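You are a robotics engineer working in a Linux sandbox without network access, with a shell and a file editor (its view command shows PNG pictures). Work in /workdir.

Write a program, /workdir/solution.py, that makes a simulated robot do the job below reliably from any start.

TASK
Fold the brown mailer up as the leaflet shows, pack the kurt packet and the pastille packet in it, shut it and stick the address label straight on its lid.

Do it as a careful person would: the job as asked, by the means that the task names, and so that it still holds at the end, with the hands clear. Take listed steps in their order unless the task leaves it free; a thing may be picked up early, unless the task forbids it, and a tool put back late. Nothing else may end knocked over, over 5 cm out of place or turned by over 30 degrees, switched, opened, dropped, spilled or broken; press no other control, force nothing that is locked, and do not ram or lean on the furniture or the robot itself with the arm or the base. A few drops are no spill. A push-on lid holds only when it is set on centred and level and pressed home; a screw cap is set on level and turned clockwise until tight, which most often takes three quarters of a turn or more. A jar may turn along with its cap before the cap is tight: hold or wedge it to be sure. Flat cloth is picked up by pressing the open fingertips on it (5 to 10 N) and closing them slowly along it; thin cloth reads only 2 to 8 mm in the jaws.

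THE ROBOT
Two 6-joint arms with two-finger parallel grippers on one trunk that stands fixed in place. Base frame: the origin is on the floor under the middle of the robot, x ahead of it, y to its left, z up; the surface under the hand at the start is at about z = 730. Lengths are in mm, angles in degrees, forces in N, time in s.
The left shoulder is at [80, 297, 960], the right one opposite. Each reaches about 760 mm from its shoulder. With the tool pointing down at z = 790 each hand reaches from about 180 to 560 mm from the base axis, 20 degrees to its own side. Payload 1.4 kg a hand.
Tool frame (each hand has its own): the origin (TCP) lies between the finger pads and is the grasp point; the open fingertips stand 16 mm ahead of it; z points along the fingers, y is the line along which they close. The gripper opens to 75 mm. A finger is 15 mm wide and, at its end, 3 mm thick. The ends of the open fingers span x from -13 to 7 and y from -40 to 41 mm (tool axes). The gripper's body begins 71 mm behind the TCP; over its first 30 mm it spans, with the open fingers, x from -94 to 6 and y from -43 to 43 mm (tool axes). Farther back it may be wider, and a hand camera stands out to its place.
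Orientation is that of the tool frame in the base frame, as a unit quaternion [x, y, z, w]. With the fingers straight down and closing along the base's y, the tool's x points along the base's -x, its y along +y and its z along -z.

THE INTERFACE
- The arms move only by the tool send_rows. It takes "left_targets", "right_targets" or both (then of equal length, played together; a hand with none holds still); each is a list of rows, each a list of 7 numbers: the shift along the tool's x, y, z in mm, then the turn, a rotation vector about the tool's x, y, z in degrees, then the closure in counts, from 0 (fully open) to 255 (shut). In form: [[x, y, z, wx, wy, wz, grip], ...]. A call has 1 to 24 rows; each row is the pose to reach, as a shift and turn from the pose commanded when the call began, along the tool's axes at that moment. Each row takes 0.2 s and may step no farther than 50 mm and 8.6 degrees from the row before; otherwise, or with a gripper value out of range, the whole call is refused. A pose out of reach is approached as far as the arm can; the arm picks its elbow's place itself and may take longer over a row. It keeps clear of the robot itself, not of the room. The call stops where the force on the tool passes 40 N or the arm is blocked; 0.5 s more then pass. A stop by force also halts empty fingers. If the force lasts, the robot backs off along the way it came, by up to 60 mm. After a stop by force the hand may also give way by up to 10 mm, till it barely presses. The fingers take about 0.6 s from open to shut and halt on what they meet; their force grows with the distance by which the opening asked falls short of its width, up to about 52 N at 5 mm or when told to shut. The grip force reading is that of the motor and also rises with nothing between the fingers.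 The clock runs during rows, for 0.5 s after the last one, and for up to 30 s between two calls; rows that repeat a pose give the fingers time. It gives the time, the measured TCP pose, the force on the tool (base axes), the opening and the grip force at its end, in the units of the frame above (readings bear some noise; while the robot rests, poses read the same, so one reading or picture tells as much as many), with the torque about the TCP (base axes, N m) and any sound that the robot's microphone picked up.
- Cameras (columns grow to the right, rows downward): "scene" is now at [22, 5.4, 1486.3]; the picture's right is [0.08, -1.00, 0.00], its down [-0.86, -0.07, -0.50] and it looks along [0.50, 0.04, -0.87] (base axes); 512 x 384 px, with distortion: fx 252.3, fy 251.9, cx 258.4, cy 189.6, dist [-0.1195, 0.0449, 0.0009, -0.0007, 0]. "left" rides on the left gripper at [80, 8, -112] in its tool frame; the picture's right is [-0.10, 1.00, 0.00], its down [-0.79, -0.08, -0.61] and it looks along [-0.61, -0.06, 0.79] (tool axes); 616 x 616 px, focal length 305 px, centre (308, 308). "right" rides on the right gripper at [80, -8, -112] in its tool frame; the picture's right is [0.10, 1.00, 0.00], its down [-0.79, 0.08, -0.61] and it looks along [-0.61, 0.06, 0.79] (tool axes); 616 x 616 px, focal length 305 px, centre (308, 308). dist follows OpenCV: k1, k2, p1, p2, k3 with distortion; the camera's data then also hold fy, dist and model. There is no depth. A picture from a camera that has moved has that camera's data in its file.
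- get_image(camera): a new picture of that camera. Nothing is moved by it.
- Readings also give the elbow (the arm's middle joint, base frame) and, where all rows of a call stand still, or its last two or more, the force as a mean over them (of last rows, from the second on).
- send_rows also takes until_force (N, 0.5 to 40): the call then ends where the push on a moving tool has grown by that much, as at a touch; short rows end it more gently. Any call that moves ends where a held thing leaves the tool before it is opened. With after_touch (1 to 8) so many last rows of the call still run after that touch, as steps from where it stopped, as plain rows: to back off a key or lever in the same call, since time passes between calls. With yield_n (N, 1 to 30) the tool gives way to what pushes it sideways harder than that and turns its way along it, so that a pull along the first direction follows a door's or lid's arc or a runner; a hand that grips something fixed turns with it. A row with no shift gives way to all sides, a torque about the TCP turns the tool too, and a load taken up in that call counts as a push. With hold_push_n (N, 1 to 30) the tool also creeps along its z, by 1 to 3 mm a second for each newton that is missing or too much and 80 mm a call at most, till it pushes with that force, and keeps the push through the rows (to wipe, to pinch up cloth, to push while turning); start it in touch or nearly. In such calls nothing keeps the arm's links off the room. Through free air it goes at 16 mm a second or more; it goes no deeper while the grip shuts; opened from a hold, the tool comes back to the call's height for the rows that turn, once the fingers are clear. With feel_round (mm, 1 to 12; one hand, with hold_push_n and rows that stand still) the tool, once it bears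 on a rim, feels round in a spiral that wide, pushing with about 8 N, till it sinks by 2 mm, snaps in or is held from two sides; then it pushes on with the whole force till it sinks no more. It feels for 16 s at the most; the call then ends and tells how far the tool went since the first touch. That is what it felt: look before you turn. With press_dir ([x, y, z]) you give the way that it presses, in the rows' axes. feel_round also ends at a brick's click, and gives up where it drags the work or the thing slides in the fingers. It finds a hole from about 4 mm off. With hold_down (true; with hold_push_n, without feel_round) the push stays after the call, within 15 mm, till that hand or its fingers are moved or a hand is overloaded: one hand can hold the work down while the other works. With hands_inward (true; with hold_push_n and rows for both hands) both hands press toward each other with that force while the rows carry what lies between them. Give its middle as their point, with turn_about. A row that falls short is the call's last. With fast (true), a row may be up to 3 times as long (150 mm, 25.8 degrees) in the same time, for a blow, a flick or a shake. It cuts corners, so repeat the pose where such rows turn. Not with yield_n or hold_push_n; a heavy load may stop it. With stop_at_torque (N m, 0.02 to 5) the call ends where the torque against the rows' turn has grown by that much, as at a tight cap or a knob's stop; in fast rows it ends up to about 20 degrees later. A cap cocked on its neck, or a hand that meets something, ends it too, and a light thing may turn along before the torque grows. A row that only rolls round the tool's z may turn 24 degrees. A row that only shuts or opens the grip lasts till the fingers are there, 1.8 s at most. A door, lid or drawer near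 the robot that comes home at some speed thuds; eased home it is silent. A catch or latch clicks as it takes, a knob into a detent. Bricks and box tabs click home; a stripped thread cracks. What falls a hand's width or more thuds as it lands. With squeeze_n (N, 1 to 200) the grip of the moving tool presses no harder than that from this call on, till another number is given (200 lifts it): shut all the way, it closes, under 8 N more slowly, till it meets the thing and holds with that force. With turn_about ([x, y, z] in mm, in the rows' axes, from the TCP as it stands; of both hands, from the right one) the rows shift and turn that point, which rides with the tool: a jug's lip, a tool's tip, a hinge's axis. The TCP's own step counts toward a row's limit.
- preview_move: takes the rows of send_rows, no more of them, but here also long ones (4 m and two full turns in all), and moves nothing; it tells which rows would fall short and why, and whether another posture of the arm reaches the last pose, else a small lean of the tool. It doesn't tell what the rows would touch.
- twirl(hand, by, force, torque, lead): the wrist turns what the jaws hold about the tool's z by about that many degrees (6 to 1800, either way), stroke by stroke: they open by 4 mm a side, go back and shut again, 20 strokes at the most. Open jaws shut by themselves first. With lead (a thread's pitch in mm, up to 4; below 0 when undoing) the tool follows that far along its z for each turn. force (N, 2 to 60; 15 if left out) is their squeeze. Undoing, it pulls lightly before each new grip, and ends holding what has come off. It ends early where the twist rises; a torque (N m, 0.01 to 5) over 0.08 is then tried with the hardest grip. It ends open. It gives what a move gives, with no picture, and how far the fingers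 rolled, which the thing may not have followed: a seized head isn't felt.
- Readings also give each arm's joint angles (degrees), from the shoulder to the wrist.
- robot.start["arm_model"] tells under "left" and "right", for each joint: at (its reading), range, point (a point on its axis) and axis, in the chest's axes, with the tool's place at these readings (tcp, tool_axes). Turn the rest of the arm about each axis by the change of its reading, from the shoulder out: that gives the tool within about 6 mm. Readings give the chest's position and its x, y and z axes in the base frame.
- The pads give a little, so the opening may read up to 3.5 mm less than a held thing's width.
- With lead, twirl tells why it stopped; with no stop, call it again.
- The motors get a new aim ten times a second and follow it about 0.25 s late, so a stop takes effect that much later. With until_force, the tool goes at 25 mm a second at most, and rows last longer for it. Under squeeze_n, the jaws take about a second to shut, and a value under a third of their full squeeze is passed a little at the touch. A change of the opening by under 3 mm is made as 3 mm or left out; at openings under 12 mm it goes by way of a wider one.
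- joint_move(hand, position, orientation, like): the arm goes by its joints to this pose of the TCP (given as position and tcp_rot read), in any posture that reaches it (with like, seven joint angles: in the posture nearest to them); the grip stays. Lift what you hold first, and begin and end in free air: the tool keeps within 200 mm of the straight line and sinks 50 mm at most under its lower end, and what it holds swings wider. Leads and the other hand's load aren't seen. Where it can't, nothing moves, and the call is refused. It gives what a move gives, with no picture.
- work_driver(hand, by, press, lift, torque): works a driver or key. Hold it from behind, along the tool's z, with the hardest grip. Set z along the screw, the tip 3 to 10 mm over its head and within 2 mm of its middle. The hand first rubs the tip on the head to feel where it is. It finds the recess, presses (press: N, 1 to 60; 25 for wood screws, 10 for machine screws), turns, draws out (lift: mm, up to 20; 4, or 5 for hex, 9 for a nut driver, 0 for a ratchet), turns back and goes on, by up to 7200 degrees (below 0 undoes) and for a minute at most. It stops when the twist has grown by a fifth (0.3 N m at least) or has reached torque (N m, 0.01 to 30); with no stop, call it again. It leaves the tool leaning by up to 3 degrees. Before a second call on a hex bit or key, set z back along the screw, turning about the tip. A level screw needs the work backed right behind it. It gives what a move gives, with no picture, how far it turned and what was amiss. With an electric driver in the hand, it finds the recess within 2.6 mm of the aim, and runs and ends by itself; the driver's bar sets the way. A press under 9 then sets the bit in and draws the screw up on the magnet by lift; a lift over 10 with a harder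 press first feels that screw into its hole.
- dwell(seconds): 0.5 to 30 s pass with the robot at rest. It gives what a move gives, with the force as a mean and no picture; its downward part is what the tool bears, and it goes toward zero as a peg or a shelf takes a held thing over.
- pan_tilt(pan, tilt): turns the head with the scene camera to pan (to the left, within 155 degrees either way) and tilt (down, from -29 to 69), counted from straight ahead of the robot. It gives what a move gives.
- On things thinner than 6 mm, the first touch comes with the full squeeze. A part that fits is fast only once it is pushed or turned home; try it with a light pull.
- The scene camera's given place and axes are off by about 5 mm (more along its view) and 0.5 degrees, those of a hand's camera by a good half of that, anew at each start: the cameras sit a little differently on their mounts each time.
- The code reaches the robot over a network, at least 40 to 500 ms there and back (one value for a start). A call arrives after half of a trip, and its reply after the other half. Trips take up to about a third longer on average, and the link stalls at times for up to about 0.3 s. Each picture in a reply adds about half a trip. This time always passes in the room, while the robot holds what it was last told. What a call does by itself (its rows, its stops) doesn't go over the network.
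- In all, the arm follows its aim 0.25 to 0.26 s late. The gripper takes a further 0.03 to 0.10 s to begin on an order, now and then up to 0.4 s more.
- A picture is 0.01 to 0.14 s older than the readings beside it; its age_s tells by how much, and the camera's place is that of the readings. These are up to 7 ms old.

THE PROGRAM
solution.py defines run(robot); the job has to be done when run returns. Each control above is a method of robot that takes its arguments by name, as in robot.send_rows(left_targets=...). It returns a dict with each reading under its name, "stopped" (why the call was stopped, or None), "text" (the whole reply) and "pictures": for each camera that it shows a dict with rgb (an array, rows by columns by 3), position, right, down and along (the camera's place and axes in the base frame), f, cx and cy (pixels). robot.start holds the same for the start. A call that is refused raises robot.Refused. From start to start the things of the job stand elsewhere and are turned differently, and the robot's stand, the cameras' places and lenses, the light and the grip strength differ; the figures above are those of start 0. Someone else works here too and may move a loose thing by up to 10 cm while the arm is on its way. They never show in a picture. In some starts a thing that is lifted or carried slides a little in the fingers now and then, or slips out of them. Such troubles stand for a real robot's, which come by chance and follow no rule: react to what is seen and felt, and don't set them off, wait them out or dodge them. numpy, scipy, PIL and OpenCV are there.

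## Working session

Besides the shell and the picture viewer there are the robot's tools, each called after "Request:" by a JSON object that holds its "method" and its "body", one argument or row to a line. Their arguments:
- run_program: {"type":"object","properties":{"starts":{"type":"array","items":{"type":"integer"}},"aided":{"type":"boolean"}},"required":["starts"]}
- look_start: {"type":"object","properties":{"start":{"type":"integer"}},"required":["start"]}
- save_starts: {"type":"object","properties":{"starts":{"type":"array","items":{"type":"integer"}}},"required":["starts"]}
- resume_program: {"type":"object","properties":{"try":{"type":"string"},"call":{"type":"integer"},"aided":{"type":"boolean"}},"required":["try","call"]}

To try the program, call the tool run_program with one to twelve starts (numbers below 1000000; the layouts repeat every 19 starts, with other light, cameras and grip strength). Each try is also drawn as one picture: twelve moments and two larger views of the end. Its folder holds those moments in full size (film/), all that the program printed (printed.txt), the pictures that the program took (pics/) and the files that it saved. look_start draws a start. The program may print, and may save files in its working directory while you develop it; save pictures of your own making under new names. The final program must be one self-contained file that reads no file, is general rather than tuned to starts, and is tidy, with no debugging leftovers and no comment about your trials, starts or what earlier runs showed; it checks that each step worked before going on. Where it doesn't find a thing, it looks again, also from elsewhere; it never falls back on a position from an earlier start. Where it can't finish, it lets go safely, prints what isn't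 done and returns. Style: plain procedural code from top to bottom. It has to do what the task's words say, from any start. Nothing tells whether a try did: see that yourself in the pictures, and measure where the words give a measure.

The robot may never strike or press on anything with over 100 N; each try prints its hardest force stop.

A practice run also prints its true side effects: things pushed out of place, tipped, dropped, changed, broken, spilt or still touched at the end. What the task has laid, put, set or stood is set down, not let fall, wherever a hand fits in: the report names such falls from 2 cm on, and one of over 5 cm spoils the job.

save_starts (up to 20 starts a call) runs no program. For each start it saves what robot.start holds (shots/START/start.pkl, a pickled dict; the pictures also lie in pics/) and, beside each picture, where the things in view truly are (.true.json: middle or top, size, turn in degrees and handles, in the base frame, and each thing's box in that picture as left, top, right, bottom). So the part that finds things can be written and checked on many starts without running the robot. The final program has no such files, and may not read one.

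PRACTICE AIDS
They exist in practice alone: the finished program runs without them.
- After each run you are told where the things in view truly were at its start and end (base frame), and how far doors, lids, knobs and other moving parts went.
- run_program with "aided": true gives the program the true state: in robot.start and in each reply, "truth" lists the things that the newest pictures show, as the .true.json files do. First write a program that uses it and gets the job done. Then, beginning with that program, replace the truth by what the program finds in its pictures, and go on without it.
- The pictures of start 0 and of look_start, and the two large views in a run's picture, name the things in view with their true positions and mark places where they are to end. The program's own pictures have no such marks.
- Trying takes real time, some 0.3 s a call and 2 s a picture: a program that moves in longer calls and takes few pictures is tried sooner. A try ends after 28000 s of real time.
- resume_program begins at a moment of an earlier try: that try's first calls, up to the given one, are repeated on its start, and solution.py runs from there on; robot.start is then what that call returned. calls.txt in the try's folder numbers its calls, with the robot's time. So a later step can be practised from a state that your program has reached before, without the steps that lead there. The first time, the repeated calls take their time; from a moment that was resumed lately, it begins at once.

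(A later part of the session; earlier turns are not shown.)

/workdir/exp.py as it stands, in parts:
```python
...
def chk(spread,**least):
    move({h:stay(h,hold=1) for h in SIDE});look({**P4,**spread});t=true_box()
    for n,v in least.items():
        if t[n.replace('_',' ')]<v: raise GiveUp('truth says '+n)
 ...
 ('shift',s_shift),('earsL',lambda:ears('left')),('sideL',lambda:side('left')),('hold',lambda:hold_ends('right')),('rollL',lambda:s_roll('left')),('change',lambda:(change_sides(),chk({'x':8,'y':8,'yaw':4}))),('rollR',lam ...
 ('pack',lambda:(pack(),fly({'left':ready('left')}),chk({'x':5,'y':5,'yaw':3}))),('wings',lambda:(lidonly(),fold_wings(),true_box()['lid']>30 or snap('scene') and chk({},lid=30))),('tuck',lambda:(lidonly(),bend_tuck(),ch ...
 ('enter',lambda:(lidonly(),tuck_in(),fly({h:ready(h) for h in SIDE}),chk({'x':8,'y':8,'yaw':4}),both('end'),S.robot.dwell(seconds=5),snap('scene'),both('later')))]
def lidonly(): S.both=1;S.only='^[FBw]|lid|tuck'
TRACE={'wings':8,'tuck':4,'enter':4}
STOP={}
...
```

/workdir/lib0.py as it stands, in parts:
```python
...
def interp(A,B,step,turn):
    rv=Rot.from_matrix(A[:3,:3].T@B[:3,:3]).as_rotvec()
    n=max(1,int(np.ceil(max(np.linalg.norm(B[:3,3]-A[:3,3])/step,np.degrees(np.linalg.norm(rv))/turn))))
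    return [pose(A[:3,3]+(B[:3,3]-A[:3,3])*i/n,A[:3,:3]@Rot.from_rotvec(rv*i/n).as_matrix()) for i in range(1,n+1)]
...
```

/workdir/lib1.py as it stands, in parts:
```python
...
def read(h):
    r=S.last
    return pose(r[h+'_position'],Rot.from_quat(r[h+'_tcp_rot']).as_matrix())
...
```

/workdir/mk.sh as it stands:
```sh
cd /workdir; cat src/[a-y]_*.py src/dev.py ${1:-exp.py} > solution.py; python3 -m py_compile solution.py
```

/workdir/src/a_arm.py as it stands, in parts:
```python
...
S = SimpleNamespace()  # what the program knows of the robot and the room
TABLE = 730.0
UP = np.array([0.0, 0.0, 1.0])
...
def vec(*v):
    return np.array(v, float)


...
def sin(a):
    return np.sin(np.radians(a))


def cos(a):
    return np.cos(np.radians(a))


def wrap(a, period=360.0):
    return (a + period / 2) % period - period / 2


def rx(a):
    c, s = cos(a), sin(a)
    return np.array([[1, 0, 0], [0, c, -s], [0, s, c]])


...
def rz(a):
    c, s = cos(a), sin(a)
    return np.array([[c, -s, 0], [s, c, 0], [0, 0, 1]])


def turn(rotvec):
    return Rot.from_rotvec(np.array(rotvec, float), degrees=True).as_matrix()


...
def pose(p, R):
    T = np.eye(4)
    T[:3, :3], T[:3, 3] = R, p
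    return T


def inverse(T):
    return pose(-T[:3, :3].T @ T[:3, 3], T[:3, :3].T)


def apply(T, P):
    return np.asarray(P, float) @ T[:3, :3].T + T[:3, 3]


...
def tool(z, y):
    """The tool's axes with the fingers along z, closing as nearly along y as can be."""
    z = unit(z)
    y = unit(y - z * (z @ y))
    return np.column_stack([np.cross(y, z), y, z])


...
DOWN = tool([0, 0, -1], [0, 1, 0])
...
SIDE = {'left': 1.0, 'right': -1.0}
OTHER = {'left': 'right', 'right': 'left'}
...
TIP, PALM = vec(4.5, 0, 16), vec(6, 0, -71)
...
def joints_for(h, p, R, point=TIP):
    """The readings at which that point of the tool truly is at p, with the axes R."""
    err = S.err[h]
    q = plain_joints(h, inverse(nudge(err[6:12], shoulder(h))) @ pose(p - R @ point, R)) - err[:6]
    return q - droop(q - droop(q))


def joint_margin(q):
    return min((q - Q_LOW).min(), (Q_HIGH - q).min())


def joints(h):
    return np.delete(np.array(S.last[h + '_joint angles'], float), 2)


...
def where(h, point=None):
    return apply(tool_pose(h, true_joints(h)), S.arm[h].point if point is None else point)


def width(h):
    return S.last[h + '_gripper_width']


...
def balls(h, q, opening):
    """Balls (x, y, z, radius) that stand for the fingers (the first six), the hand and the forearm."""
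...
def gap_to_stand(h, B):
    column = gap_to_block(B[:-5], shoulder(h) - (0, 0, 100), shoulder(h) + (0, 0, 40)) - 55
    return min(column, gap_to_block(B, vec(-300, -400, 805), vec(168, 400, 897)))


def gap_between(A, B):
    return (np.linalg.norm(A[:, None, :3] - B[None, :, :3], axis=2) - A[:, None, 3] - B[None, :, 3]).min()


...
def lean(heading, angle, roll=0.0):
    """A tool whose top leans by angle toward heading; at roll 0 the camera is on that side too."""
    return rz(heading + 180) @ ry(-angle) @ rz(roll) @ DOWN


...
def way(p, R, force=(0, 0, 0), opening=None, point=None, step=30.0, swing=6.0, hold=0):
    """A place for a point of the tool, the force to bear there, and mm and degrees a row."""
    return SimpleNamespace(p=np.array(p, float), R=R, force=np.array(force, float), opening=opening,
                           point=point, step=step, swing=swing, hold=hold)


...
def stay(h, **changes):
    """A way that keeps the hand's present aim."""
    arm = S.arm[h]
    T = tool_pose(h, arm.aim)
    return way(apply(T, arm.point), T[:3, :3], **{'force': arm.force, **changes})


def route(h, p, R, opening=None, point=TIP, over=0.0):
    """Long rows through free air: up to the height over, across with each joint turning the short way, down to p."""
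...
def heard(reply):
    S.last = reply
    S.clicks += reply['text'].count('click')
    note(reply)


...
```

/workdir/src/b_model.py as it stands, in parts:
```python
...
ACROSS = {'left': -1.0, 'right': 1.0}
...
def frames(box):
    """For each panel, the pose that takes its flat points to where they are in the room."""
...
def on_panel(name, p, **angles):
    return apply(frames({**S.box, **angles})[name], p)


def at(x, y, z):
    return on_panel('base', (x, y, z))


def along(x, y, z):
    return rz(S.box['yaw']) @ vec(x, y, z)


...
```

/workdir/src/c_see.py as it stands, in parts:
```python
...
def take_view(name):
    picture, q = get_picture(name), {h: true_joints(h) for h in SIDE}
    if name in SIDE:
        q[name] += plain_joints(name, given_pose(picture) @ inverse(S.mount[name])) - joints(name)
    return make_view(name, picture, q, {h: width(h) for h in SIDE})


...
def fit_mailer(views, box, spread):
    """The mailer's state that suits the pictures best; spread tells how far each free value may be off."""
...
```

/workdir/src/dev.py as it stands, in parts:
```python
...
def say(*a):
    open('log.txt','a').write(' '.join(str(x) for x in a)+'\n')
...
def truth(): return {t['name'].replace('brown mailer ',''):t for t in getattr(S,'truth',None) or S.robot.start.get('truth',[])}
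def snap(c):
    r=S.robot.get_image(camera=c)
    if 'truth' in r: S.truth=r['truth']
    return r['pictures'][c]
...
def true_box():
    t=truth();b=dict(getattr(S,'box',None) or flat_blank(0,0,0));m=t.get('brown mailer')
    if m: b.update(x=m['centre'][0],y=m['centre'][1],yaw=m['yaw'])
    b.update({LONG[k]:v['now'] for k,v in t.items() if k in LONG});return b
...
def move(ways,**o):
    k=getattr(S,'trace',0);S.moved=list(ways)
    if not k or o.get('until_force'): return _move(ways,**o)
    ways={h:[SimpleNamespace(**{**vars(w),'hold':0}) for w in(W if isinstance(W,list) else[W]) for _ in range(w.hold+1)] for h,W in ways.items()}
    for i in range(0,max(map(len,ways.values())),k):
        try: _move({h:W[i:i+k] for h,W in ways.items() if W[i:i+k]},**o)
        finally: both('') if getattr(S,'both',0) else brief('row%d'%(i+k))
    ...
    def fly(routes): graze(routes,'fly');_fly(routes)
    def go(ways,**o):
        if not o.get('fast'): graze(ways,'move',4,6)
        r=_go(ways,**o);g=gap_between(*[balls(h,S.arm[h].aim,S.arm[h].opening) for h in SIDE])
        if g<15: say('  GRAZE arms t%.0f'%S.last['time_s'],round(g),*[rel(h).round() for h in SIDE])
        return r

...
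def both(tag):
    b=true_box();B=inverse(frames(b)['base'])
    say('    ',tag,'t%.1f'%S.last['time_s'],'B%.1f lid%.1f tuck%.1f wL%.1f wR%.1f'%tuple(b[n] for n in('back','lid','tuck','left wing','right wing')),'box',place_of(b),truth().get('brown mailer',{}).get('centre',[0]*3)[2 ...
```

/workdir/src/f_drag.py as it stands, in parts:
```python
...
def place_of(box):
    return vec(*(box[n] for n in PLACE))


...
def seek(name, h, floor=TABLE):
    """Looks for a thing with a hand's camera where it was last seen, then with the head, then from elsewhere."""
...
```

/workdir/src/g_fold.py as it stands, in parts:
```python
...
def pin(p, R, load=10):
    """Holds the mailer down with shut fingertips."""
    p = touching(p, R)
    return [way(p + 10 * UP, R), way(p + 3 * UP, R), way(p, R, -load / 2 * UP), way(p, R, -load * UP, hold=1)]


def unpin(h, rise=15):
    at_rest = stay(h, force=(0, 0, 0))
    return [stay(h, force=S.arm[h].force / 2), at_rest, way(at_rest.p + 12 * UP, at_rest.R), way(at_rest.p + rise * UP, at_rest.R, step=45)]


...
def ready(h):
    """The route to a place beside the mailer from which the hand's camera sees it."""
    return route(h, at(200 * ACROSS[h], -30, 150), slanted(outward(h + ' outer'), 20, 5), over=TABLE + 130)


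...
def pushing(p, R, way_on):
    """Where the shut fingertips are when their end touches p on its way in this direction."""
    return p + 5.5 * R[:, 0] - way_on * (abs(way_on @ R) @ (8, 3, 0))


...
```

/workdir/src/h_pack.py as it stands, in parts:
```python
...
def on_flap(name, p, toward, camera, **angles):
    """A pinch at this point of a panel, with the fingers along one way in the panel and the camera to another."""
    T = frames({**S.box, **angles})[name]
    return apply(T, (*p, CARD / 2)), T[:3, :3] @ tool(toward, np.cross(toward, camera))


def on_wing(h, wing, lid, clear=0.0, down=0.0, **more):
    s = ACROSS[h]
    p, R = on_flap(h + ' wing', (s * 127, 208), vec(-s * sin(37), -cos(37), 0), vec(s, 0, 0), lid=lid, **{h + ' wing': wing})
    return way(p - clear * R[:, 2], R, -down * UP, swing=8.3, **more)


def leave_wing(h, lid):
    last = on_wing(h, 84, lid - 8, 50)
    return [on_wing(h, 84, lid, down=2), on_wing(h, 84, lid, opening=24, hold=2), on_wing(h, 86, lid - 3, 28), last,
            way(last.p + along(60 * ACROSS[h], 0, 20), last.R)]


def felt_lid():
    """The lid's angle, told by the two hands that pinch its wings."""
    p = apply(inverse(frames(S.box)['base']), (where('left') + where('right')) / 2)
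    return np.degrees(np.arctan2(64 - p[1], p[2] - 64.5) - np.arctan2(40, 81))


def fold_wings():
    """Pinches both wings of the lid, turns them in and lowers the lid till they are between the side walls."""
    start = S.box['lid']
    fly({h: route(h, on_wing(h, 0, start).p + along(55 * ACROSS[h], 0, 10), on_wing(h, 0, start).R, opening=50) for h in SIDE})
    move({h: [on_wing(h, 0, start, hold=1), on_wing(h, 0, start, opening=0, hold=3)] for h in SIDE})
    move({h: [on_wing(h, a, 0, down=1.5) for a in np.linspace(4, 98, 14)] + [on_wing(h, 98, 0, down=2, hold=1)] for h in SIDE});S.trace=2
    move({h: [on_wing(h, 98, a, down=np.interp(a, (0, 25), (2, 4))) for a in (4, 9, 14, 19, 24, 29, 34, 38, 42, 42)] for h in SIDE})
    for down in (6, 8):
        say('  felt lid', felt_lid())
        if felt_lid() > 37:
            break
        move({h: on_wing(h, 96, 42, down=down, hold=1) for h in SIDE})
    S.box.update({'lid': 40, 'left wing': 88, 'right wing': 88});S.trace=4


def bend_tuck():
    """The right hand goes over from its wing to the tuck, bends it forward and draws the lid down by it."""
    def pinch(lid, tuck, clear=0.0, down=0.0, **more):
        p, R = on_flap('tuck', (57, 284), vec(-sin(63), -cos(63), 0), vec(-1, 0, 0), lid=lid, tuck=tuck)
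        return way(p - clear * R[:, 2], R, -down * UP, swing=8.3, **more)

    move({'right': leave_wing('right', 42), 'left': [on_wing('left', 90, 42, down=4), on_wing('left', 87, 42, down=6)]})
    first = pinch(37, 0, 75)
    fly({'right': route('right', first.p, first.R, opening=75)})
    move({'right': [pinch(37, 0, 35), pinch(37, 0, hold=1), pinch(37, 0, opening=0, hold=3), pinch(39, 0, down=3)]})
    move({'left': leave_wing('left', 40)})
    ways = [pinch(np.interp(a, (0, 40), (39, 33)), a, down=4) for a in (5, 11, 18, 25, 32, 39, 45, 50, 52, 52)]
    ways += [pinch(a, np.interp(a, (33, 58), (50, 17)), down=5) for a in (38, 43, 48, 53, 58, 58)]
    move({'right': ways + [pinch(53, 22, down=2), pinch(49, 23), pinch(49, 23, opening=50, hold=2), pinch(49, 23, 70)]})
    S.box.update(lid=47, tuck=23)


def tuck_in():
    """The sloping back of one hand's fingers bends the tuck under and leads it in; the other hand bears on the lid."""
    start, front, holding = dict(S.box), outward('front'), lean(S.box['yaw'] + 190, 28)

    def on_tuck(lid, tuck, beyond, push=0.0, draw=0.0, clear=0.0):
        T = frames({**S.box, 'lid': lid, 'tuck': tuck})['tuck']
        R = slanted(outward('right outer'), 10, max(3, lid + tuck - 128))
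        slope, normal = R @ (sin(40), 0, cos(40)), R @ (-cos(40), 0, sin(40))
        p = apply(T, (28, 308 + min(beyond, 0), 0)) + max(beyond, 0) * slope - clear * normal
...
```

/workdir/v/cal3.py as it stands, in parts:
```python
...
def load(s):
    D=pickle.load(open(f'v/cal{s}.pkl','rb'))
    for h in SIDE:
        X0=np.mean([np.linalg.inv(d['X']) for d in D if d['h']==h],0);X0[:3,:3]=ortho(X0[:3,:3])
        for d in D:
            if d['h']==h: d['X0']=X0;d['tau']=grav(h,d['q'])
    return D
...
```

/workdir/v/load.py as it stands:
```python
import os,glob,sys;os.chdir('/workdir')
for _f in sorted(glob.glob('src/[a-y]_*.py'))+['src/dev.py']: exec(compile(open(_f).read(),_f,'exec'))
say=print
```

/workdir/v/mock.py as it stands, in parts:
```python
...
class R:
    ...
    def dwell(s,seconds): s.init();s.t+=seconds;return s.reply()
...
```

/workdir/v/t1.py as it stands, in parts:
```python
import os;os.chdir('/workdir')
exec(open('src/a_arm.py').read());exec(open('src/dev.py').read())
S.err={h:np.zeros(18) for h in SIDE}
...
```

```bash
cd /workdir; cp src/h_pack.py v/h_pack_060.py; python3 - <<'E'
p='src/h_pack.py';s=open(p).read()
s=s[:s.index('def felt_lid')]+'''def fold_wings():
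    """Pinches both wings of the lid, turns them in and lowers the lid till they are between the side walls."""
    start = S.box['lid']
    fly({h: route(h, on_wing(h, 0, start).p + along(55 * ACROSS[h], 0, 10), on_wing(h, 0, start).R, opening=50) for h in SIDE})
    move({h: [on_wing(h, 0, start, hold=1), on_wing(h, 0, start, opening=0, hold=3)] for h in SIDE})
    move({h: [on_wing(h, a, 0, down=1.5) for a in np.linspace(4, 98, 14)] + [on_wing(h, 98, 0, down=2, hold=1)] for h in SIDE})
    move({h: [on_wing(h, 98, a, down=np.interp(a, (0, 25), (2, 4))) for a in (4, 9, 14, 19, 24, 29, 34, 38, 42, 42)] for h in SIDE})
    move({h: leave_wing(h, 42) for h in SIDE})
    S.box.update({'lid': 40, 'left wing': 88, 'right wing': 88})


def bend_tuck():
    """Pinches the tuck from the side and bends it forward as far as the wrist goes."""
    lid = S.box['lid']

    def pinch(tuck, clear=0.0, push=0.0, **more):
        p, R = on_flap('tuck', (61, 284), vec(-sin(70), -cos(70), 0), vec(-1, 0, 0), tuck=tuck)
        return way(p - clear * R[:, 2], R, push * along(0, 1, -0.8), swing=8.3, **more)

    most = max(a for a in range(30, 66) if a == 30 or joint_margin(joints_for('right', pinch(a).p, pinch(a).R)) > 2);say('  most',most)
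    first = pinch(0, 70)
    fly({'right': route('right', first.p, first.R, opening=60)})
    move({'right': [pinch(0, 30), pinch(0, hold=1), pinch(0, opening=0, hold=3)]})
    ways = [pinch(a, push=min(a / 30, 1)) for a in np.r_[np.linspace(4, most, 9), most, most]]
    move({'right': ways + [pinch(a) for a in (most - 10, 30, 22)] + [pinch(20, opening=45, hold=2), pinch(20, 70)]})
    S.box.update(lid=lid, tuck=21)


def upright(h, forward, aside):
    """A tool that closes from the mailer's front to its back; its top leans to the front and to its own side."""
    return turn(along(forward, 0, 0)) @ lean(S.box['yaw'] + 90 + 90 * SIDE[h], aside)


def curl_tuck():
    """The sloping side of one hand's fingers bends the tuck far under; the other hand's fingers back the lid's hinge."""
    start, backing = S.box['tuck'], upright('left', 4, 30)

    def on_edge(tuck, push=0.0, clear=0.0):
        slope = np.interp(S.box['lid'] + tuck, (105, 130, 165), (42, 35, 10))
        R, normal = upright('right', 26 - slope, 12), along(0, cos(slope), -sin(slope))
        up_the_finger = np.interp(tuck, (20, 50, 124), (24, 30, 23))
        side = np.sign(R[:, 1] @ normal) * (3 + 0.49 * up_the_finger)
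        return way(on_panel('tuck', (5, 308, 0), tuck=tuck) - clear * normal, R, push * normal, point=(7, side, 16 - up_the_finger))

    def behind(push=0.0, clear=0.0):
        return way(at(-3, 80 + clear, 48 + clear), backing, push * along(0, -1, -0.6))

    first = on_edge(start, clear=30)
    fly({'right': route('right', first.p, first.R, opening=0, point=first.point, over=TABLE + 225),
         'left': route('left', behind(clear=25).p, backing, opening=0, over=TABLE + 170)})
    move({'left': [behind(clear=clear) for clear in (14, 6, 2, 0)], 'right': [on_edge(start, clear=clear) for clear in (18, 9, 3, 0)]})
    steps = [(25, 1), (32, 3.5), (40, 5.2), (48, 6.5), (56, 6.8), (65, 5.8), (75, 4.8), (85, 4.2), (95, 3.9), (105, 3.8), (115, 3.9), (124, 4),
             (124, 4), (124, 4), (110, 2.3), (92, 1), (74, 0), (60, 0)]
    move({'right': [on_edge(*step) for step in steps], 'left': [behind(0.45 * push) for _, push in steps]})
    move({'right': [on_edge(55, clear=12), way(on_panel('tuck', (5, 300, -32), tuck=55), upright('right', 0, 12), point=TIP, step=15)],
          'left': [behind(clear=8), way(at(-5, 80, 105), backing)]})
    S.box['tuck'] = 63


def tuck_in():
    """One hand keeps the tuck bent under while the other lowers the lid and presses it home."""
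    start, bearing = S.box['lid'], upright('left', 0, 30)

    def on_tuck(lid, tuck, push=0.0, draw=0.0, clear=0.0):
        T, R = frames({**S.box, 'lid': lid, 'tuck': tuck})['tuck'], upright('right', np.clip(lid + tuck - 110, 0, 48), 12)
        return way(pushing(apply(T, (5, 290, -clear)), R, T[:3, 2]), R, push * T[:3, 2] + draw * T[:3, 1], swing=8.3)

    def on_lid(lid, down=0.0, forward=0.0, clear=0.0):
        T = frames({**S.box, 'lid': lid})['lid']
        return way(pushing(apply(T, (-8, 189, -clear)), bearing, T[:3, 2]), bearing, along(0, -forward, -down))

    move({'left': [on_lid(start, clear=clear) for clear in (25, 10, 3)], 'right': [on_tuck(start, 58, clear=clear) for clear in (20, 10, 3)]})
    steps = [(44, 62, 0, 0, 1.5, 0.5), (44, 72, 1.2, 0, 2.5, 1), (45, 84, 2.3, 0, 3.5, 1.6), (46, 96, 3.3, 0, 4.2, 2.2), (47, 107, 4.2, 0, 4.6, 2.6),
             (49, 116, 4.8, 0.3, 5.2, 3), (52, 119, 5, 1, 5.5, 3), (56, 119, 5, 1.2, 5.5, 2.8), (61, 118, 5, 1.2, 5.5, 2.6), (66, 117, 4.8, 1.2, 5.4, 2.4),
             (70, 115, 4.6, 1.2, 5.2, 2.2), (70, 115, 4.6, 1.2, 5.2, 2.2), (71, 114, 4.6, 1, 5.5, 2.2), (71, 114, 4.6, 1, 5.5, 2.2)]
    move({'right': [on_tuck(*step[:4]) for step in steps], 'left': [on_lid(step[0], *step[4:]) for step in steps]})
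    last = on_tuck(69, 98)
    move({'right': [on_tuck(70, 105, 2), last, way(last.p + along(0, -15, 6), last.R), way(last.p + along(30, -50, 50), last.R)],
          'left': [on_lid(72, 5.5, 1.2), on_lid(73, 5.5, 0.5), on_lid(74, 6), on_lid(75, 7)]})
    move({'left': [on_lid(a, down) for a, down in ((78, 8), (82, 9), (86, 10), (90, 11), (90, 13), (90, 13), (90, 13), (90, 13))]})
    move({'left': unpin('left', 70)})
    S.box.update(lid=90, tuck=90)
'''
open(p,'w').write(s)
open('src/i_label.py','w').write('''

# ---------------------------------------------------------------- the label

def on_label(T, grip, y, z, slope, opening=0.0, pull=0.0, **more):
    """A pinch for the near end of a label that lies at T; its lower fingertip is at (y, z), and the fingers slope so."""
    M = T[:3, :3] @ rx(-slope)
    R = tool(M @ vec(-sin(grip.skew), cos(grip.skew), 0), grip.camera * M[:, 2])
    return way(apply(T, (0, y, z)), R, -pull * T[:3, 1], opening=opening, point=(-1, -grip.camera * opening / 2, 16), swing=8.3, **more)


def scoop(T, grip):
    """Ways that bring the lower finger up under the label's overhang and shut the other on it."""
    y, z, a = -50 + 14 * cos(grip.slope), -14 * sin(grip.slope), grip.slope
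    ways = [on_label(T, grip, y - gap * sin(a) - back, z - gap * cos(a), a, 66) for gap, back in ((16, 18), (16, 0), (8, 0), (0, 0))]
    ways += [on_label(T, grip, y + 6 * sin(a), z + 6 * cos(a), a, 56)]
    return ways + [on_label(T, grip, -35, 3, a, opening) for opening in (44, 32, 20, 10, 0, 0, 0)]


def spare_for(w):
    q = joints_for('right', w.p, w.R, w.point)
    return min(4 * (joint_margin(q) - 3), gap_to_stand('right', balls('right', q, w.opening)) - 8)


def label_grip(T, lid):
    """The flattest and straightest pinch that the right hand can make both at the feeder and on the lid."""
    def cost(grip):
        spare = min(map(spare_for, scoop(T, grip)[::3] + [on_label(lid, grip, -36, 4, 32, 10), on_label(lid, grip, -5, 70, 50)]))
        return grip.slope + 0.3 * abs(grip.skew) + 4 * max(0, 5 - spare)

    return min((SimpleNamespace(camera=camera, skew=skew, slope=slope)
                for camera in (1, -1) for skew in range(-20, 46, 5) for slope in range(30, 76, 5)), key=cost)


def take_label(lid):
    """Pinches the label's overhang and peels it off the feeder."""
    label = seek('label', 'right')
    T = pose(label.top, rz(label.yaw))
    grip = label_grip(T, lid);say('  label', label.top, label.yaw, grip, truth().get('address label'))
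    ways = scoop(T, grip)
    fly({'right': route('right', ways[0].p + 60 * UP, ways[0].R, opening=66, point=ways[0].point, over=TABLE + 150)})
    move({'right': [way(ways[0].p + 20 * UP, ways[0].R)] + ways[:1] * 2});lab('before')
    move({'right': ways[1:5]+ways[4:5]});lab('scooped')
    move({'right': ways[5:]});lab('pinched')
    move({'right': [on_label(T, grip, -35 + 0.5 * s, 3 + 0.87 * s, np.interp(s, (0, 40), (grip.slope, 60))) for s in range(6, 50, 10)]});lab('peeling')
    move({'right': [on_label(T, grip, -35 + 0.5 * s, 3 + 0.87 * s, 60) for s in (58, 70, 82, 96, 112, 130, 130)]});lab('peeled')
    return grip


def lay_label(lid, grip):
    """Sets the label's far end on the lid and lays it down; the left hand holds it there while the pinch lets go."""
    def swung_down(angle, above=0.0, **more):
        return on_label(lid, grip, 50 - 85 * cos(angle), 85 * sin(angle) + above, max(32, 0.85 * angle + 4), **more)

    def dab(y, press=6):
        return pin(apply(lid, (0, y, 0)), pressing, press)

    pressing, first = upright('left', 0, 30), swung_down(55, 35)
    fly({'right': route('right', first.p, first.R, point=first.point, over=lid[2, 3] + 125) + [way(first.p, first.R, hold=2)],
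         'left': route('left', apply(lid, (-70, 40, 70)), pressing, opening=0)});lab('over')
    move({'right': [swung_down(55, above) for above in (20, 10, 5, 3, 3)]});lab('touch')
    move({'right': [swung_down(a, 3) for a in (48, 40, 32, 24, 16, 9, 4)] + [swung_down(0, 4, pull=0.5, hold=1)]});lab('laid')
    move({'left': [way(apply(lid, (-10, 35, 30)), pressing)] + dab(35) + [way(apply(lid, (0, 35, 12)), pressing)] + dab(10)
          + [way(apply(lid, (0, 10, 12)), pressing)] + dab(-12, 8)});lab('held')
    move({'right': [on_label(lid, grip, -35, 4, 32, opening) for opening in (8, 14, 14)]
          + [on_label(lid, grip, y, 4, 32, 14) for y in (-42, -50, -60, -75)] + [on_label(lid, grip, -110, 40, 32, 14)]});lab('left go')
    move({'left': unpin('left', 15) + dab(-35) + unpin_from(dab(-35)[-1])})


def unpin_from(pressed, rise=60):
    return [way(pressed.p, pressed.R, pressed.force / 3), way(pressed.p + 10 * UP, pressed.R), way(pressed.p + rise * UP, pressed.R)]


def lid_top():
    return pose(at(0, 1.7, 66), rz(S.box['yaw']))
''')
open('src/dev.py','a').write('''
def lab(tag):
    if 'mock' in os.getcwd(): return
    snap('right');tag in('over','touch','laid','held','left go','end') and snap('left');snap('scene');t=truth().get('address label',{});b=true_box();B=inverse(frames(b)['base']);f=truth().get('label feeder',{})
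    say('    LAB',tag,'t%.1f'%S.last['time_s'],t.get('centre'),t.get('yaw'),t.get('tilt'),'on box',apply(B,t.get('centre',[0,0,0])).round(),'%.0f'%wrap(t.get('yaw',0)-b['yaw']),'tip',where('right').round(),(where('right')-stay('right').p).round(),'w%.1f'%width('right'),'f',np.round(S.last['right_ft_force']),'feeder',f.get('centre'),'lid%.1f'%b['lid'],place_of(b))
def profile(tag):
    if 'mock' in os.getcwd(): return
    views=[take_view(n) for n in('scene','left','right')];b,d,sh=fit_mailer(views,S.box,{'x':5,'y':5,'yaw':3,'lid':8,'tuck':15});t=true_box()
    say('    PROFILE',tag,'share %.2f'%sh,*['%s %.0f(%.0f)'%(n,b[n],t[n]) for n in('x','y','yaw','lid','tuck')])
''')
p='exp.py';s=open(p).read()
i=s.index("('wings',");j=s.index("def lidonly")
s=s[:i]+"""('wings',lambda:(lidonly(),fold_wings(),chk({'x':5,'y':5,'yaw':3},lid=30,left_wing=82,right_wing=82),both('wings'))),('tuck',lambda:(lidonly(),bend_tuck(),chk({'x':8,'y':8,'yaw':4},left_wing=82,right_wing=82),both('bent'),profile('bent'))),
 ('curl',lambda:(lidonly(),curl_tuck(),both('curled'))),('enter',s_enter),('label',s_label)]
"""+s[j:]
s=s.replace("STEPS=[","""def s_enter():
    lidonly();t=true_box()
    if t['tuck']<45: return
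    tuck_in();fly({h:ready(h) for h in SIDE});chk({'x':8,'y':8,'yaw':4});both('end');heard(S.robot.dwell(seconds=4));snap('scene');both('later')
def s_label():
    t=true_box();lid=lid_top()
    if t['lid']<82:
        fly({h:route(h,at(230*ACROSS[h],-30,230),DOWN,over=TABLE+230) for h in SIDE});lid=pose((460,-170,TABLE),rz(-90))
    grip=take_label(lid);lay_label(lid,grip);fly({h:ready(h) for h in SIDE});lab('end')
STEPS=[""")
s=s.replace("TRACE={'wings':8,'tuck':4,'enter':4}","TRACE={'tuck':4,'curl':2,'enter':2}")
open(p,'w').write(s)
E
sh mk.sh; N=60 python3 v/mock.py 56 390.6 | uniq | cut -c1-150; grep -a "most\|label" /tmp/mock_start56/log.txt | cut -c1-200
```

```text
GRAZE ---- done wings 405.6
GRAZE ---- done tuck 420.9
beyond reach right [383.9  23.9 955. ] [ 43.2  62.   17.4 101.   68.9 -38.5]
beyond reach right [383.5  31.  955. ] [ 45.2  66.   10.5 107.2  71.4 -45.6]
beyond reach right [383.5  31.  940.9] [ 45.2  67.4  10.5 105.8  71.4 -45.6]
beyond reach left [572.1  42.3 900. ] [ 22.5  69.7  11.9  83.2  62.8 -62.2]
beyond reach right [383.9  23.9 955. ] [ 43.2  62.   17.4 101.   68.9 -38.5]
beyond reach right [383.5  31.  955. ] [ 45.2  66.   10.5 107.2  71.4 -45.6]
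beyond reach right [383.5  31.  940.9] [ 45.2  67.4  10.5 105.8  71.4 -45.6]
beyond reach right [383.9  23.9 955. ] [ 43.2  62.   17.4 101.   68.9 -38.5]
beyond reach right [383.5  31.  955. ] [ 45.2  66.   10.5 107.2  71.4 -45.6]
beyond reach right [383.5  31.  940.9] [ 45.2  67.4  10.5 105.8  71.4 -45.6]
beyond reach left [572.1  42.3 900. ] [ 22.5  69.7  11.9  83.2  62.8 -62.2]
  GRAZE arms t425 10 [ -4. 103.  60.] [-20. -58. 148.]
beyond reach right [392.4  31.2 932.9] [ 44.5  68.5  10.4 105.   71.4 -46.3]
beyond reach right [399.1  31.3 926.8] [ 43.9  69.3  10.4 104.3  71.4 -46.9]
beyond reach right [392.4  31.2 932.9] [ 44.5  68.5  10.4 105.   71.4 -46.3]
beyond reach right [399.1  31.3 926.8] [ 43.9  69.3  10.4 104.3  71.4 -46.9]
  GRAZE arms t426 10 [ 1. 88. 64.] [ -7. -48. 132.]
beyond reach right [403.6  31.4 922.8] [ 43.6  69.8  10.4 103.9  71.5 -47.2]
beyond reach right [405.8  31.4 920.8] [ 43.4  70.1  10.4 103.7  71.5 -47.4]
beyond reach right [403.6  31.4 922.8] [ 43.6  69.8  10.4 103.9  71.5 -47.2]
beyond reach right [405.8  31.4 920.8] [ 43.4  70.1  10.4 103.7  71.5 -47.4]
  GRAZE arms t427 8 [-1. 83. 58.] [ -2. -45. 125.]
beyond reach right [403.9  31.4 917.4] [ 43.6  70.4  10.4 103.3  71.4 -47.2]
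beyond reach right [401.1  31.3 911.1] [ 43.9  71.1  10.4 102.5  71.4 -46.9]
beyond reach right [403.9  31.4 917.4] [ 43.6  70.4  10.4 103.3  71.4 -47.2]
beyond reach right [401.1  31.3 911.1] [ 43.9  71.1  10.4 102.5  71.4 -46.9]
  GRAZE arms t428 11 [-3. 66. 48.] [  0. -48. 113.]
beyond reach right [398.8  31.3 903.6] [ 44.2  69.6  15.2  99.2  71.4 -46.6]
beyond reach right [397.7  31.3 895.8] [ 44.4  65.1  26.2  92.5  71.4 -46.4]
beyond reach right [398.8  31.3 903.6] [ 44.2  69.6  15.2  99.2  71.4 -46.6]
beyond reach right [397.7  31.3 895.8] [ 44.4  65.1  26.2  92.5  71.4 -46.4]
  GRAZE arms t430 6 [-5. 52. 41.] [  2. -41. 160.]
beyond reach right [397.6  31.3 887.9] [ 44.4  64.2  29.7  89.9  71.4 -46.4]
beyond reach right [398.8  31.3 879.1] [ 44.3  64.4  31.1  88.3  71.4 -46.5]
beyond reach right [397.6  31.3 887.9] [ 44.4  64.2  29.7  89.9  71.4 -46.4]
beyond reach right [398.8  31.3 879.1] [ 44.3  64.4  31.1  88.3  71.4 -46.5]
  GRAZE arms t431 5 [-4. 56. 43.] [  7. -39. 135.]
  GRAZE move t431 right 2 row 1 ball 7 tuck
  GRAZE arms t432 11 [-3. 63. 46.] [  3. -41. 133.]
  GRAZE move t432 right -7 row 2 ball 7 tuck
  GRAZE move t433 right -14 row 3 ball 7 tuck
  GRAZE move t434 right -14 row 0 ball 7 tuck
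  GRAZE move t436 right -12 row 0 ball 7 tuck
  GRAZE arms t438 14 [-1. 78. 55.] [  5. -52. 120.]
beyond reach right [398.   31.3 884. ] [ 44.4  64.2  30.5  89.1  71.4 -46.4]
  GRAZE move t438 right 3 row 0 ball 7 tuck
beyond reach right [398.   31.3 884. ] [ 44.4  64.2  30.5  89.1  71.4 -46.4]
  GRAZE arms t439 5 [-1. 83. 58.] [ -0. -63. 149.]
beyond reach right [388.6  31.1 896.9] [ 45.2  60.9  34.2  88.6  71.4 -45.6]
GRAZE ---- done curl 440.5
  GRAZE arms t442 7 [ -8.  39. 129.] [ 11. -51. 161.]
  GRAZE arms t443 1 [ -9.  34. 125.] [ 11. -51. 153.]
  GRAZE arms t444 4 [-16.  15. 107.] [  9. -54. 147.]
  GRAZE move t449 left 2 row 0 ball 7 tuck
  GRAZE move t450 left 1 row 0 ball 7 tuck
  GRAZE move t451 left 0 row 1 ball 7 tuck
mock ok: 114 s, 62 calls, 11 pictures
  most 48
  label [ 485. -372.  805.] -71.0 namespace(camera=-1, skew=-5, slope=30) None
GRAZE ---- done label 504.6
```

```bash
cd /workdir; cat > v/cam1.py <<'E'
exec(open('v/load.py').read())
import pickle,glob,itertools
f=sorted(glob.glob('ck/56_390*.pkl'))[-1];vars(S).update(pickle.load(open(f,'rb')))
base={**S.box,'lid':41}
def q_of(h,w): return joints_for(h,w.p,w.R,TIP if w.point is None else w.point)
def cam(h,tuck,aside,x,clear=0):
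    slope=np.interp(41+tuck,(105,130,165),(42,35,10));normal=along(0,cos(slope),-sin(slope))
    tilt=np.degrees(np.arctan(0.81/(cos(aside)-0.35*sin(aside))))-slope
    R=turn(along(tilt,0,0))@turn(along(0,ACROSS[h]*aside,0))@rz(S.box['yaw']+90)@DOWN
    s=np.interp(tuck,(20,50,124),(20,24,19))
    return way(on_panel('tuck',(x,308,0),tuck=tuck)-clear*normal,R,point=(-9-0.81*s,0,16-s))
for pl in [(472,40,-89),(472,10,-89),(455,20,-90)]:
  S.box={**base,'x':pl[0],'y':pl[1],'yaw':pl[2]};print(pl)
  for h in SIDE:
   o=OTHER[h]
   for aside in(5,12,20,28):
    W=[cam(h,21,aside,0,30)]+[cam(h,t,aside,0) for t in(21,50,75,100,124)];Q=[q_of(h,w) for w in W]
    out=[]
    for la,lt in((30,0),(40,0),(48,0),(40,8)):
        w=way(at(0,80,48),upright(o,lt,la));q=q_of(o,w);w2=way(at(0,100,95),upright(o,lt,la))
        out.append('%d/%d: m%d,%d gap %d'%(la,lt,joint_margin(q),joint_margin(q_of(o,w2)),min(gap_between(balls(h,k,0),balls(o,q,0)) for k in Q)))
    print('  ',h,aside,[int(joint_margin(k)) for k in Q],out)
E
python3 v/cam1.py | cut -c1-200
```

```text
(472, 40, -89)
   left 5 [11, 12, 21, 28, 45, 69] ['30/0: m-11,-11 gap 24', '40/0: m6,-11 gap 44', '48/0: m22,-11 gap 44', '40/8: m31,11 gap 29']
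   left 12 [20, 22, 30, 37, 54, 63] ['30/0: m-11,-11 gap 33', '40/0: m6,-11 gap 47', '48/0: m22,-11 gap 48', '40/8: m31,11 gap 34']
   left 20 [31, 33, 41, 48, 66, 56] ['30/0: m-11,-11 gap 40', '40/0: m6,-11 gap 52', '48/0: m22,-11 gap 55', '40/8: m31,11 gap 39']
   left 28 [43, 45, 53, 60, 60, 49] ['30/0: m-11,-11 gap 44', '40/0: m6,-11 gap 58', '48/0: m22,-11 gap 64', '40/8: m31,11 gap 45']
   right 5 [2, 1, 12, 20, 38, 61] ['30/0: m21,-10 gap 20', '40/0: m33,12 gap 42', '48/0: m40,24 gap 44', '40/8: m49,35 gap 27']
   right 12 [15, 15, 24, 32, 49, 72] ['30/0: m21,-10 gap 28', '40/0: m33,12 gap 47', '48/0: m40,24 gap 48', '40/8: m49,35 gap 34']
   right 20 [29, 30, 37, 45, 62, 71] ['30/0: m21,-10 gap 37', '40/0: m33,12 gap 52', '48/0: m40,24 gap 55', '40/8: m49,35 gap 39']
   right 28 [43, 44, 51, 59, 73, 63] ['30/0: m21,-10 gap 48', '40/0: m33,12 gap 58', '48/0: m40,24 gap 64', '40/8: m49,35 gap 45']
(472, 10, -89)
   left 5 [8, 9, 18, 25, 42, 66] ['30/0: m-11,-11 gap 17', '40/0: m18,-11 gap 44', '48/0: m28,6 gap 44', '40/8: m38,21 gap 28']
   left 12 [19, 20, 28, 35, 52, 68] ['30/0: m-11,-11 gap 25', '40/0: m18,-11 gap 47', '48/0: m28,6 gap 48', '40/8: m38,21 gap 34']
   left 20 [31, 32, 40, 47, 64, 60] ['30/0: m-11,-11 gap 36', '40/0: m18,-11 gap 52', '48/0: m28,6 gap 55', '40/8: m38,21 gap 39']
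   left 28 [43, 45, 53, 60, 64, 53] ['30/0: m-11,-11 gap 48', '40/0: m18,-11 gap 58', '48/0: m28,6 gap 64', '40/8: m38,21 gap 45']
   right 5 [7, 8, 16, 24, 42, 65] ['30/0: m10,-10 gap 21', '40/0: m28,0 gap 44', '48/0: m37,19 gap 44', '40/8: m45,30 gap 28']
   right 12 [18, 19, 27, 34, 52, 73] ['30/0: m10,-10 gap 29', '40/0: m28,0 gap 47', '48/0: m37,19 gap 48', '40/8: m45,30 gap 34']
   right 20 [30, 31, 39, 47, 64, 65] ['30/0: m10,-10 gap 39', '40/0: m28,0 gap 52', '48/0: m37,19 gap 55', '40/8: m45,30 gap 39']
   right 28 [43, 45, 52, 60, 68, 58] ['30/0: m10,-10 gap 51', '40/0: m28,0 gap 58', '48/0: m37,19 gap 64', '40/8: m45,30 gap 45']
(455, 20, -90)
   left 5 [12, 13, 21, 29, 45, 68] ['30/0: m11,-11 gap 25', '40/0: m29,6 gap 44', '48/0: m38,22 gap 44', '40/8: m45,31 gap 29']
   left 12 [21, 23, 30, 38, 55, 62] ['30/0: m11,-11 gap 33', '40/0: m29,6 gap 47', '48/0: m38,22 gap 48', '40/8: m45,31 gap 34']
   left 20 [32, 34, 42, 49, 66, 55] ['30/0: m11,-11 gap 44', '40/0: m29,6 gap 52', '48/0: m38,22 gap 55', '40/8: m45,31 gap 39']
   left 28 [44, 46, 54, 62, 59, 48] ['30/0: m11,-11 gap 52', '40/0: m29,6 gap 58', '48/0: m38,22 gap 64', '40/8: m45,31 gap 45']
   right 5 [9, 10, 18, 26, 42, 65] ['30/0: m26,-10 gap 24', '40/0: m38,20 gap 44', '48/0: m42,30 gap 44', '40/8: m52,40 gap 27']
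   right 12 [20, 21, 29, 36, 53, 71] ['30/0: m26,-10 gap 31', '40/0: m38,20 gap 47', '48/0: m42,30 gap 48', '40/8: m52,40 gap 34']
   right 20 [32, 34, 41, 49, 65, 63] ['30/0: m26,-10 gap 41', '40/0: m38,20 gap 52', '48/0: m42,30 gap 55', '40/8: m52,40 gap 39']
   right 28 [45, 47, 55, 62, 66, 56] ['30/0: m26,-10 gap 52', '40/0: m38,20 gap 58', '48/0: m42,30 gap 64', '40/8: m52,40 gap 45']
```

```bash
cd /workdir; python3 - <<'E'
p='src/h_pack.py';s=open(p).read()
i=s.index('def bend_tuck');j=s.index('def tuck_in')
s=s[:i]+'''def bend_tuck():
    """Pinches the tuck from the side and bends it forward as far as the wrist goes."""
    def pinch(skew, tuck, clear=0.0, push=0.0, **more):
        p, R = on_flap('tuck', (62, 284), vec(-sin(skew), -cos(skew), 0), vec(-1, 0, 0), tuck=tuck)
        return way(p - clear * R[:, 2], R, push * along(0, 1, -0.8), swing=8.3, **more)

    def farthest(skew):
        return next(a for a in range(0, 61, 2) if a == 60 or margin_of('right', pinch(skew, a)) < 2)

    skew = max(range(56, 79, 2), key=farthest)
    most, first = farthest(skew), pinch(skew, 0, 65);say('  most',most,skew)
    fly({'right': route('right', first.p, first.R, opening=60)})
    move({'right': [pinch(skew, 0, 30), pinch(skew, 0, hold=1), pinch(skew, 0, opening=0, hold=3)]})
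    ways = [pinch(skew, a, push=min(a / 30, 1)) for a in np.r_[np.linspace(4, most, 9), most, most]]
    move({'right': ways + [pinch(skew, a) for a in (most - 10, 30, 22)] + [pinch(skew, 20, opening=45, hold=2), pinch(skew, 20, 70)]})
    S.box['tuck'] = 21


def upright(h, forward, aside):
    """A tool that closes from the mailer's front to its back; its top leans to the front and to its own side."""
    return turn(along(forward, 0, 0)) @ lean(S.box['yaw'] + 90 + 90 * SIDE[h], aside)


def curl_tuck():
    """The sloping back of one hand's fingers bends the tuck far under; the other hand's fingers back the lid's hinge."""
    start, backing = S.box['tuck'], upright('left', 0, 38)

    def on_edge(tuck, push=0.0, clear=0.0):
        slope = np.interp(S.box['lid'] + tuck, (105, 130, 165), (42, 35, 10))
        R, normal = turn(along(42 - slope, 0, 0)) @ turn(along(0, 12, 0)) @ rz(S.box['yaw'] + 90) @ DOWN, along(0, cos(slope), -sin(slope))
        back = np.interp(tuck, (20, 50, 124), (20, 25, 19))
        return way(on_panel('tuck', (3, 308, 0), tuck=tuck) - clear * normal, R, push * normal, point=(-9 - 0.81 * back, 0, 16 - back))

    def behind(push=0.0, clear=0.0):
        return way(at(-2 * clear, 80 + clear, 48 + clear), backing, push * along(0, -1, -0.6))

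    first = on_edge(start, clear=30)
    fly({'right': route('right', first.p, first.R, opening=0, point=first.point, over=TABLE + 225),
         'left': route('left', at(-130, 100, 90), backing, opening=0)})
    move({'left': [behind(clear=clear) for clear in (20, 10, 4, 0)], 'right': [on_edge(start, clear=clear) for clear in (30, 30, 18, 9, 3, 0)]})
    steps = [(25, 1), (32, 3.5), (40, 5.2), (48, 6.5), (56, 6.8), (65, 5.8), (75, 4.8), (85, 4.2), (95, 3.9), (105, 3.8), (115, 3.9), (124, 4),
             (124, 4), (124, 4), (110, 2.3), (92, 1), (74, 0), (60, 0)]
    move({'right': [on_edge(*step) for step in steps], 'left': [behind(0.45 * push) for _, push in steps]})
    move({'right': [on_edge(55, clear=12), on_edge(45, clear=35)], 'left': [behind(clear=8), way(at(-40, 82, 100), backing)]})
    S.box['tuck'] = 63


'''+s[j:]
s=s.replace("upright('left', 0, 30)\n\n    def on_tuck","upright('left', 0, 38)\n\n    def on_tuck")
s=s.replace("upright('right', np.clip(lid + tuck - 110, 0, 48), 12)","upright('right', np.clip(lid + tuck - 100, 18, 48), 18)")
s=s.replace("""    move({'left': [on_lid(start, clear=clear) for clear in (25, 10, 3)], 'right': [on_tuck(start, 58, clear=clear) for clear in (20, 10, 3)]})
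""","""    first = on_tuck(start, 58, clear=30)
    fly({'right': route('right', first.p, first.R, over=first.p[2])})
    move({'left': [on_lid(start, clear=clear) for clear in (25, 10, 3)], 'right': [on_tuck(start, 58, clear=clear) for clear in (20, 10, 3)]})
""")
open(p,'w').write(s)
p='src/a_arm.py';s=open(p).read()
s=s.replace('''def joints(h):''','''def margin_of(h, w):
    return joint_margin(joints_for(h, w.p, w.R, TIP if w.point is None else w.point))


def joints(h):''',1)
open(p,'w').write(s)
E
sh mk.sh; N=60 python3 v/mock.py 56 390.6 | uniq | cut -c1-150; grep -a "most\|label" /tmp/mock_start56/log.txt | cut -c1-200
```

```text
GRAZE ---- done wings 405.6
GRAZE ---- done tuck 421.1
  GRAZE move t432 right -1 row 1 ball 7 tuck
  GRAZE move t433 right -4 row 0 ball 7 tuck
  GRAZE move t434 right -11 row 3 ball 10 tuck
  GRAZE move t436 right -11 row 0 ball 10 tuck
  GRAZE move t437 right -9 row 0 ball 10 tuck
  GRAZE move t439 right 0 row 0 ball 7 tuck
GRAZE ---- done curl 441.2
  GRAZE move t451 left 1 row 1 ball 7 tuck
  GRAZE move t452 left -3 row 0 ball 7 tuck
  GRAZE move t453 left -4 row 0 ball 7 tuck
  GRAZE move t454 left -6 row 1 ball 7 tuck
  GRAZE move t455 left -7 row 1 ball 7 tuck
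  GRAZE move t457 left -14 row 1 ball 7 tuck
  GRAZE move t458 left -19 row 1 ball 7 tuck
  GRAZE move t459 left -18 row 1 ball 7 tuck
  GRAZE move t460 left -18 row 1 ball 7 tuck
  GRAZE move t461 left -18 row 1 ball 7 tuck
  GRAZE move t462 left -16 row 0 ball 7 tuck
GRAZE ---- done enter 472.1
  GRAZE arms t492 15 [-64.  40. 134.] [  3.   2. 127.]
GRAZE ---- done label 507.8
mock ok: 117 s, 64 calls, 11 pictures
  most 56 78
  label [ 485. -372.  805.] -71.0 namespace(camera=-1, skew=-5, slope=30) None
GRAZE ---- done label 507.8
```

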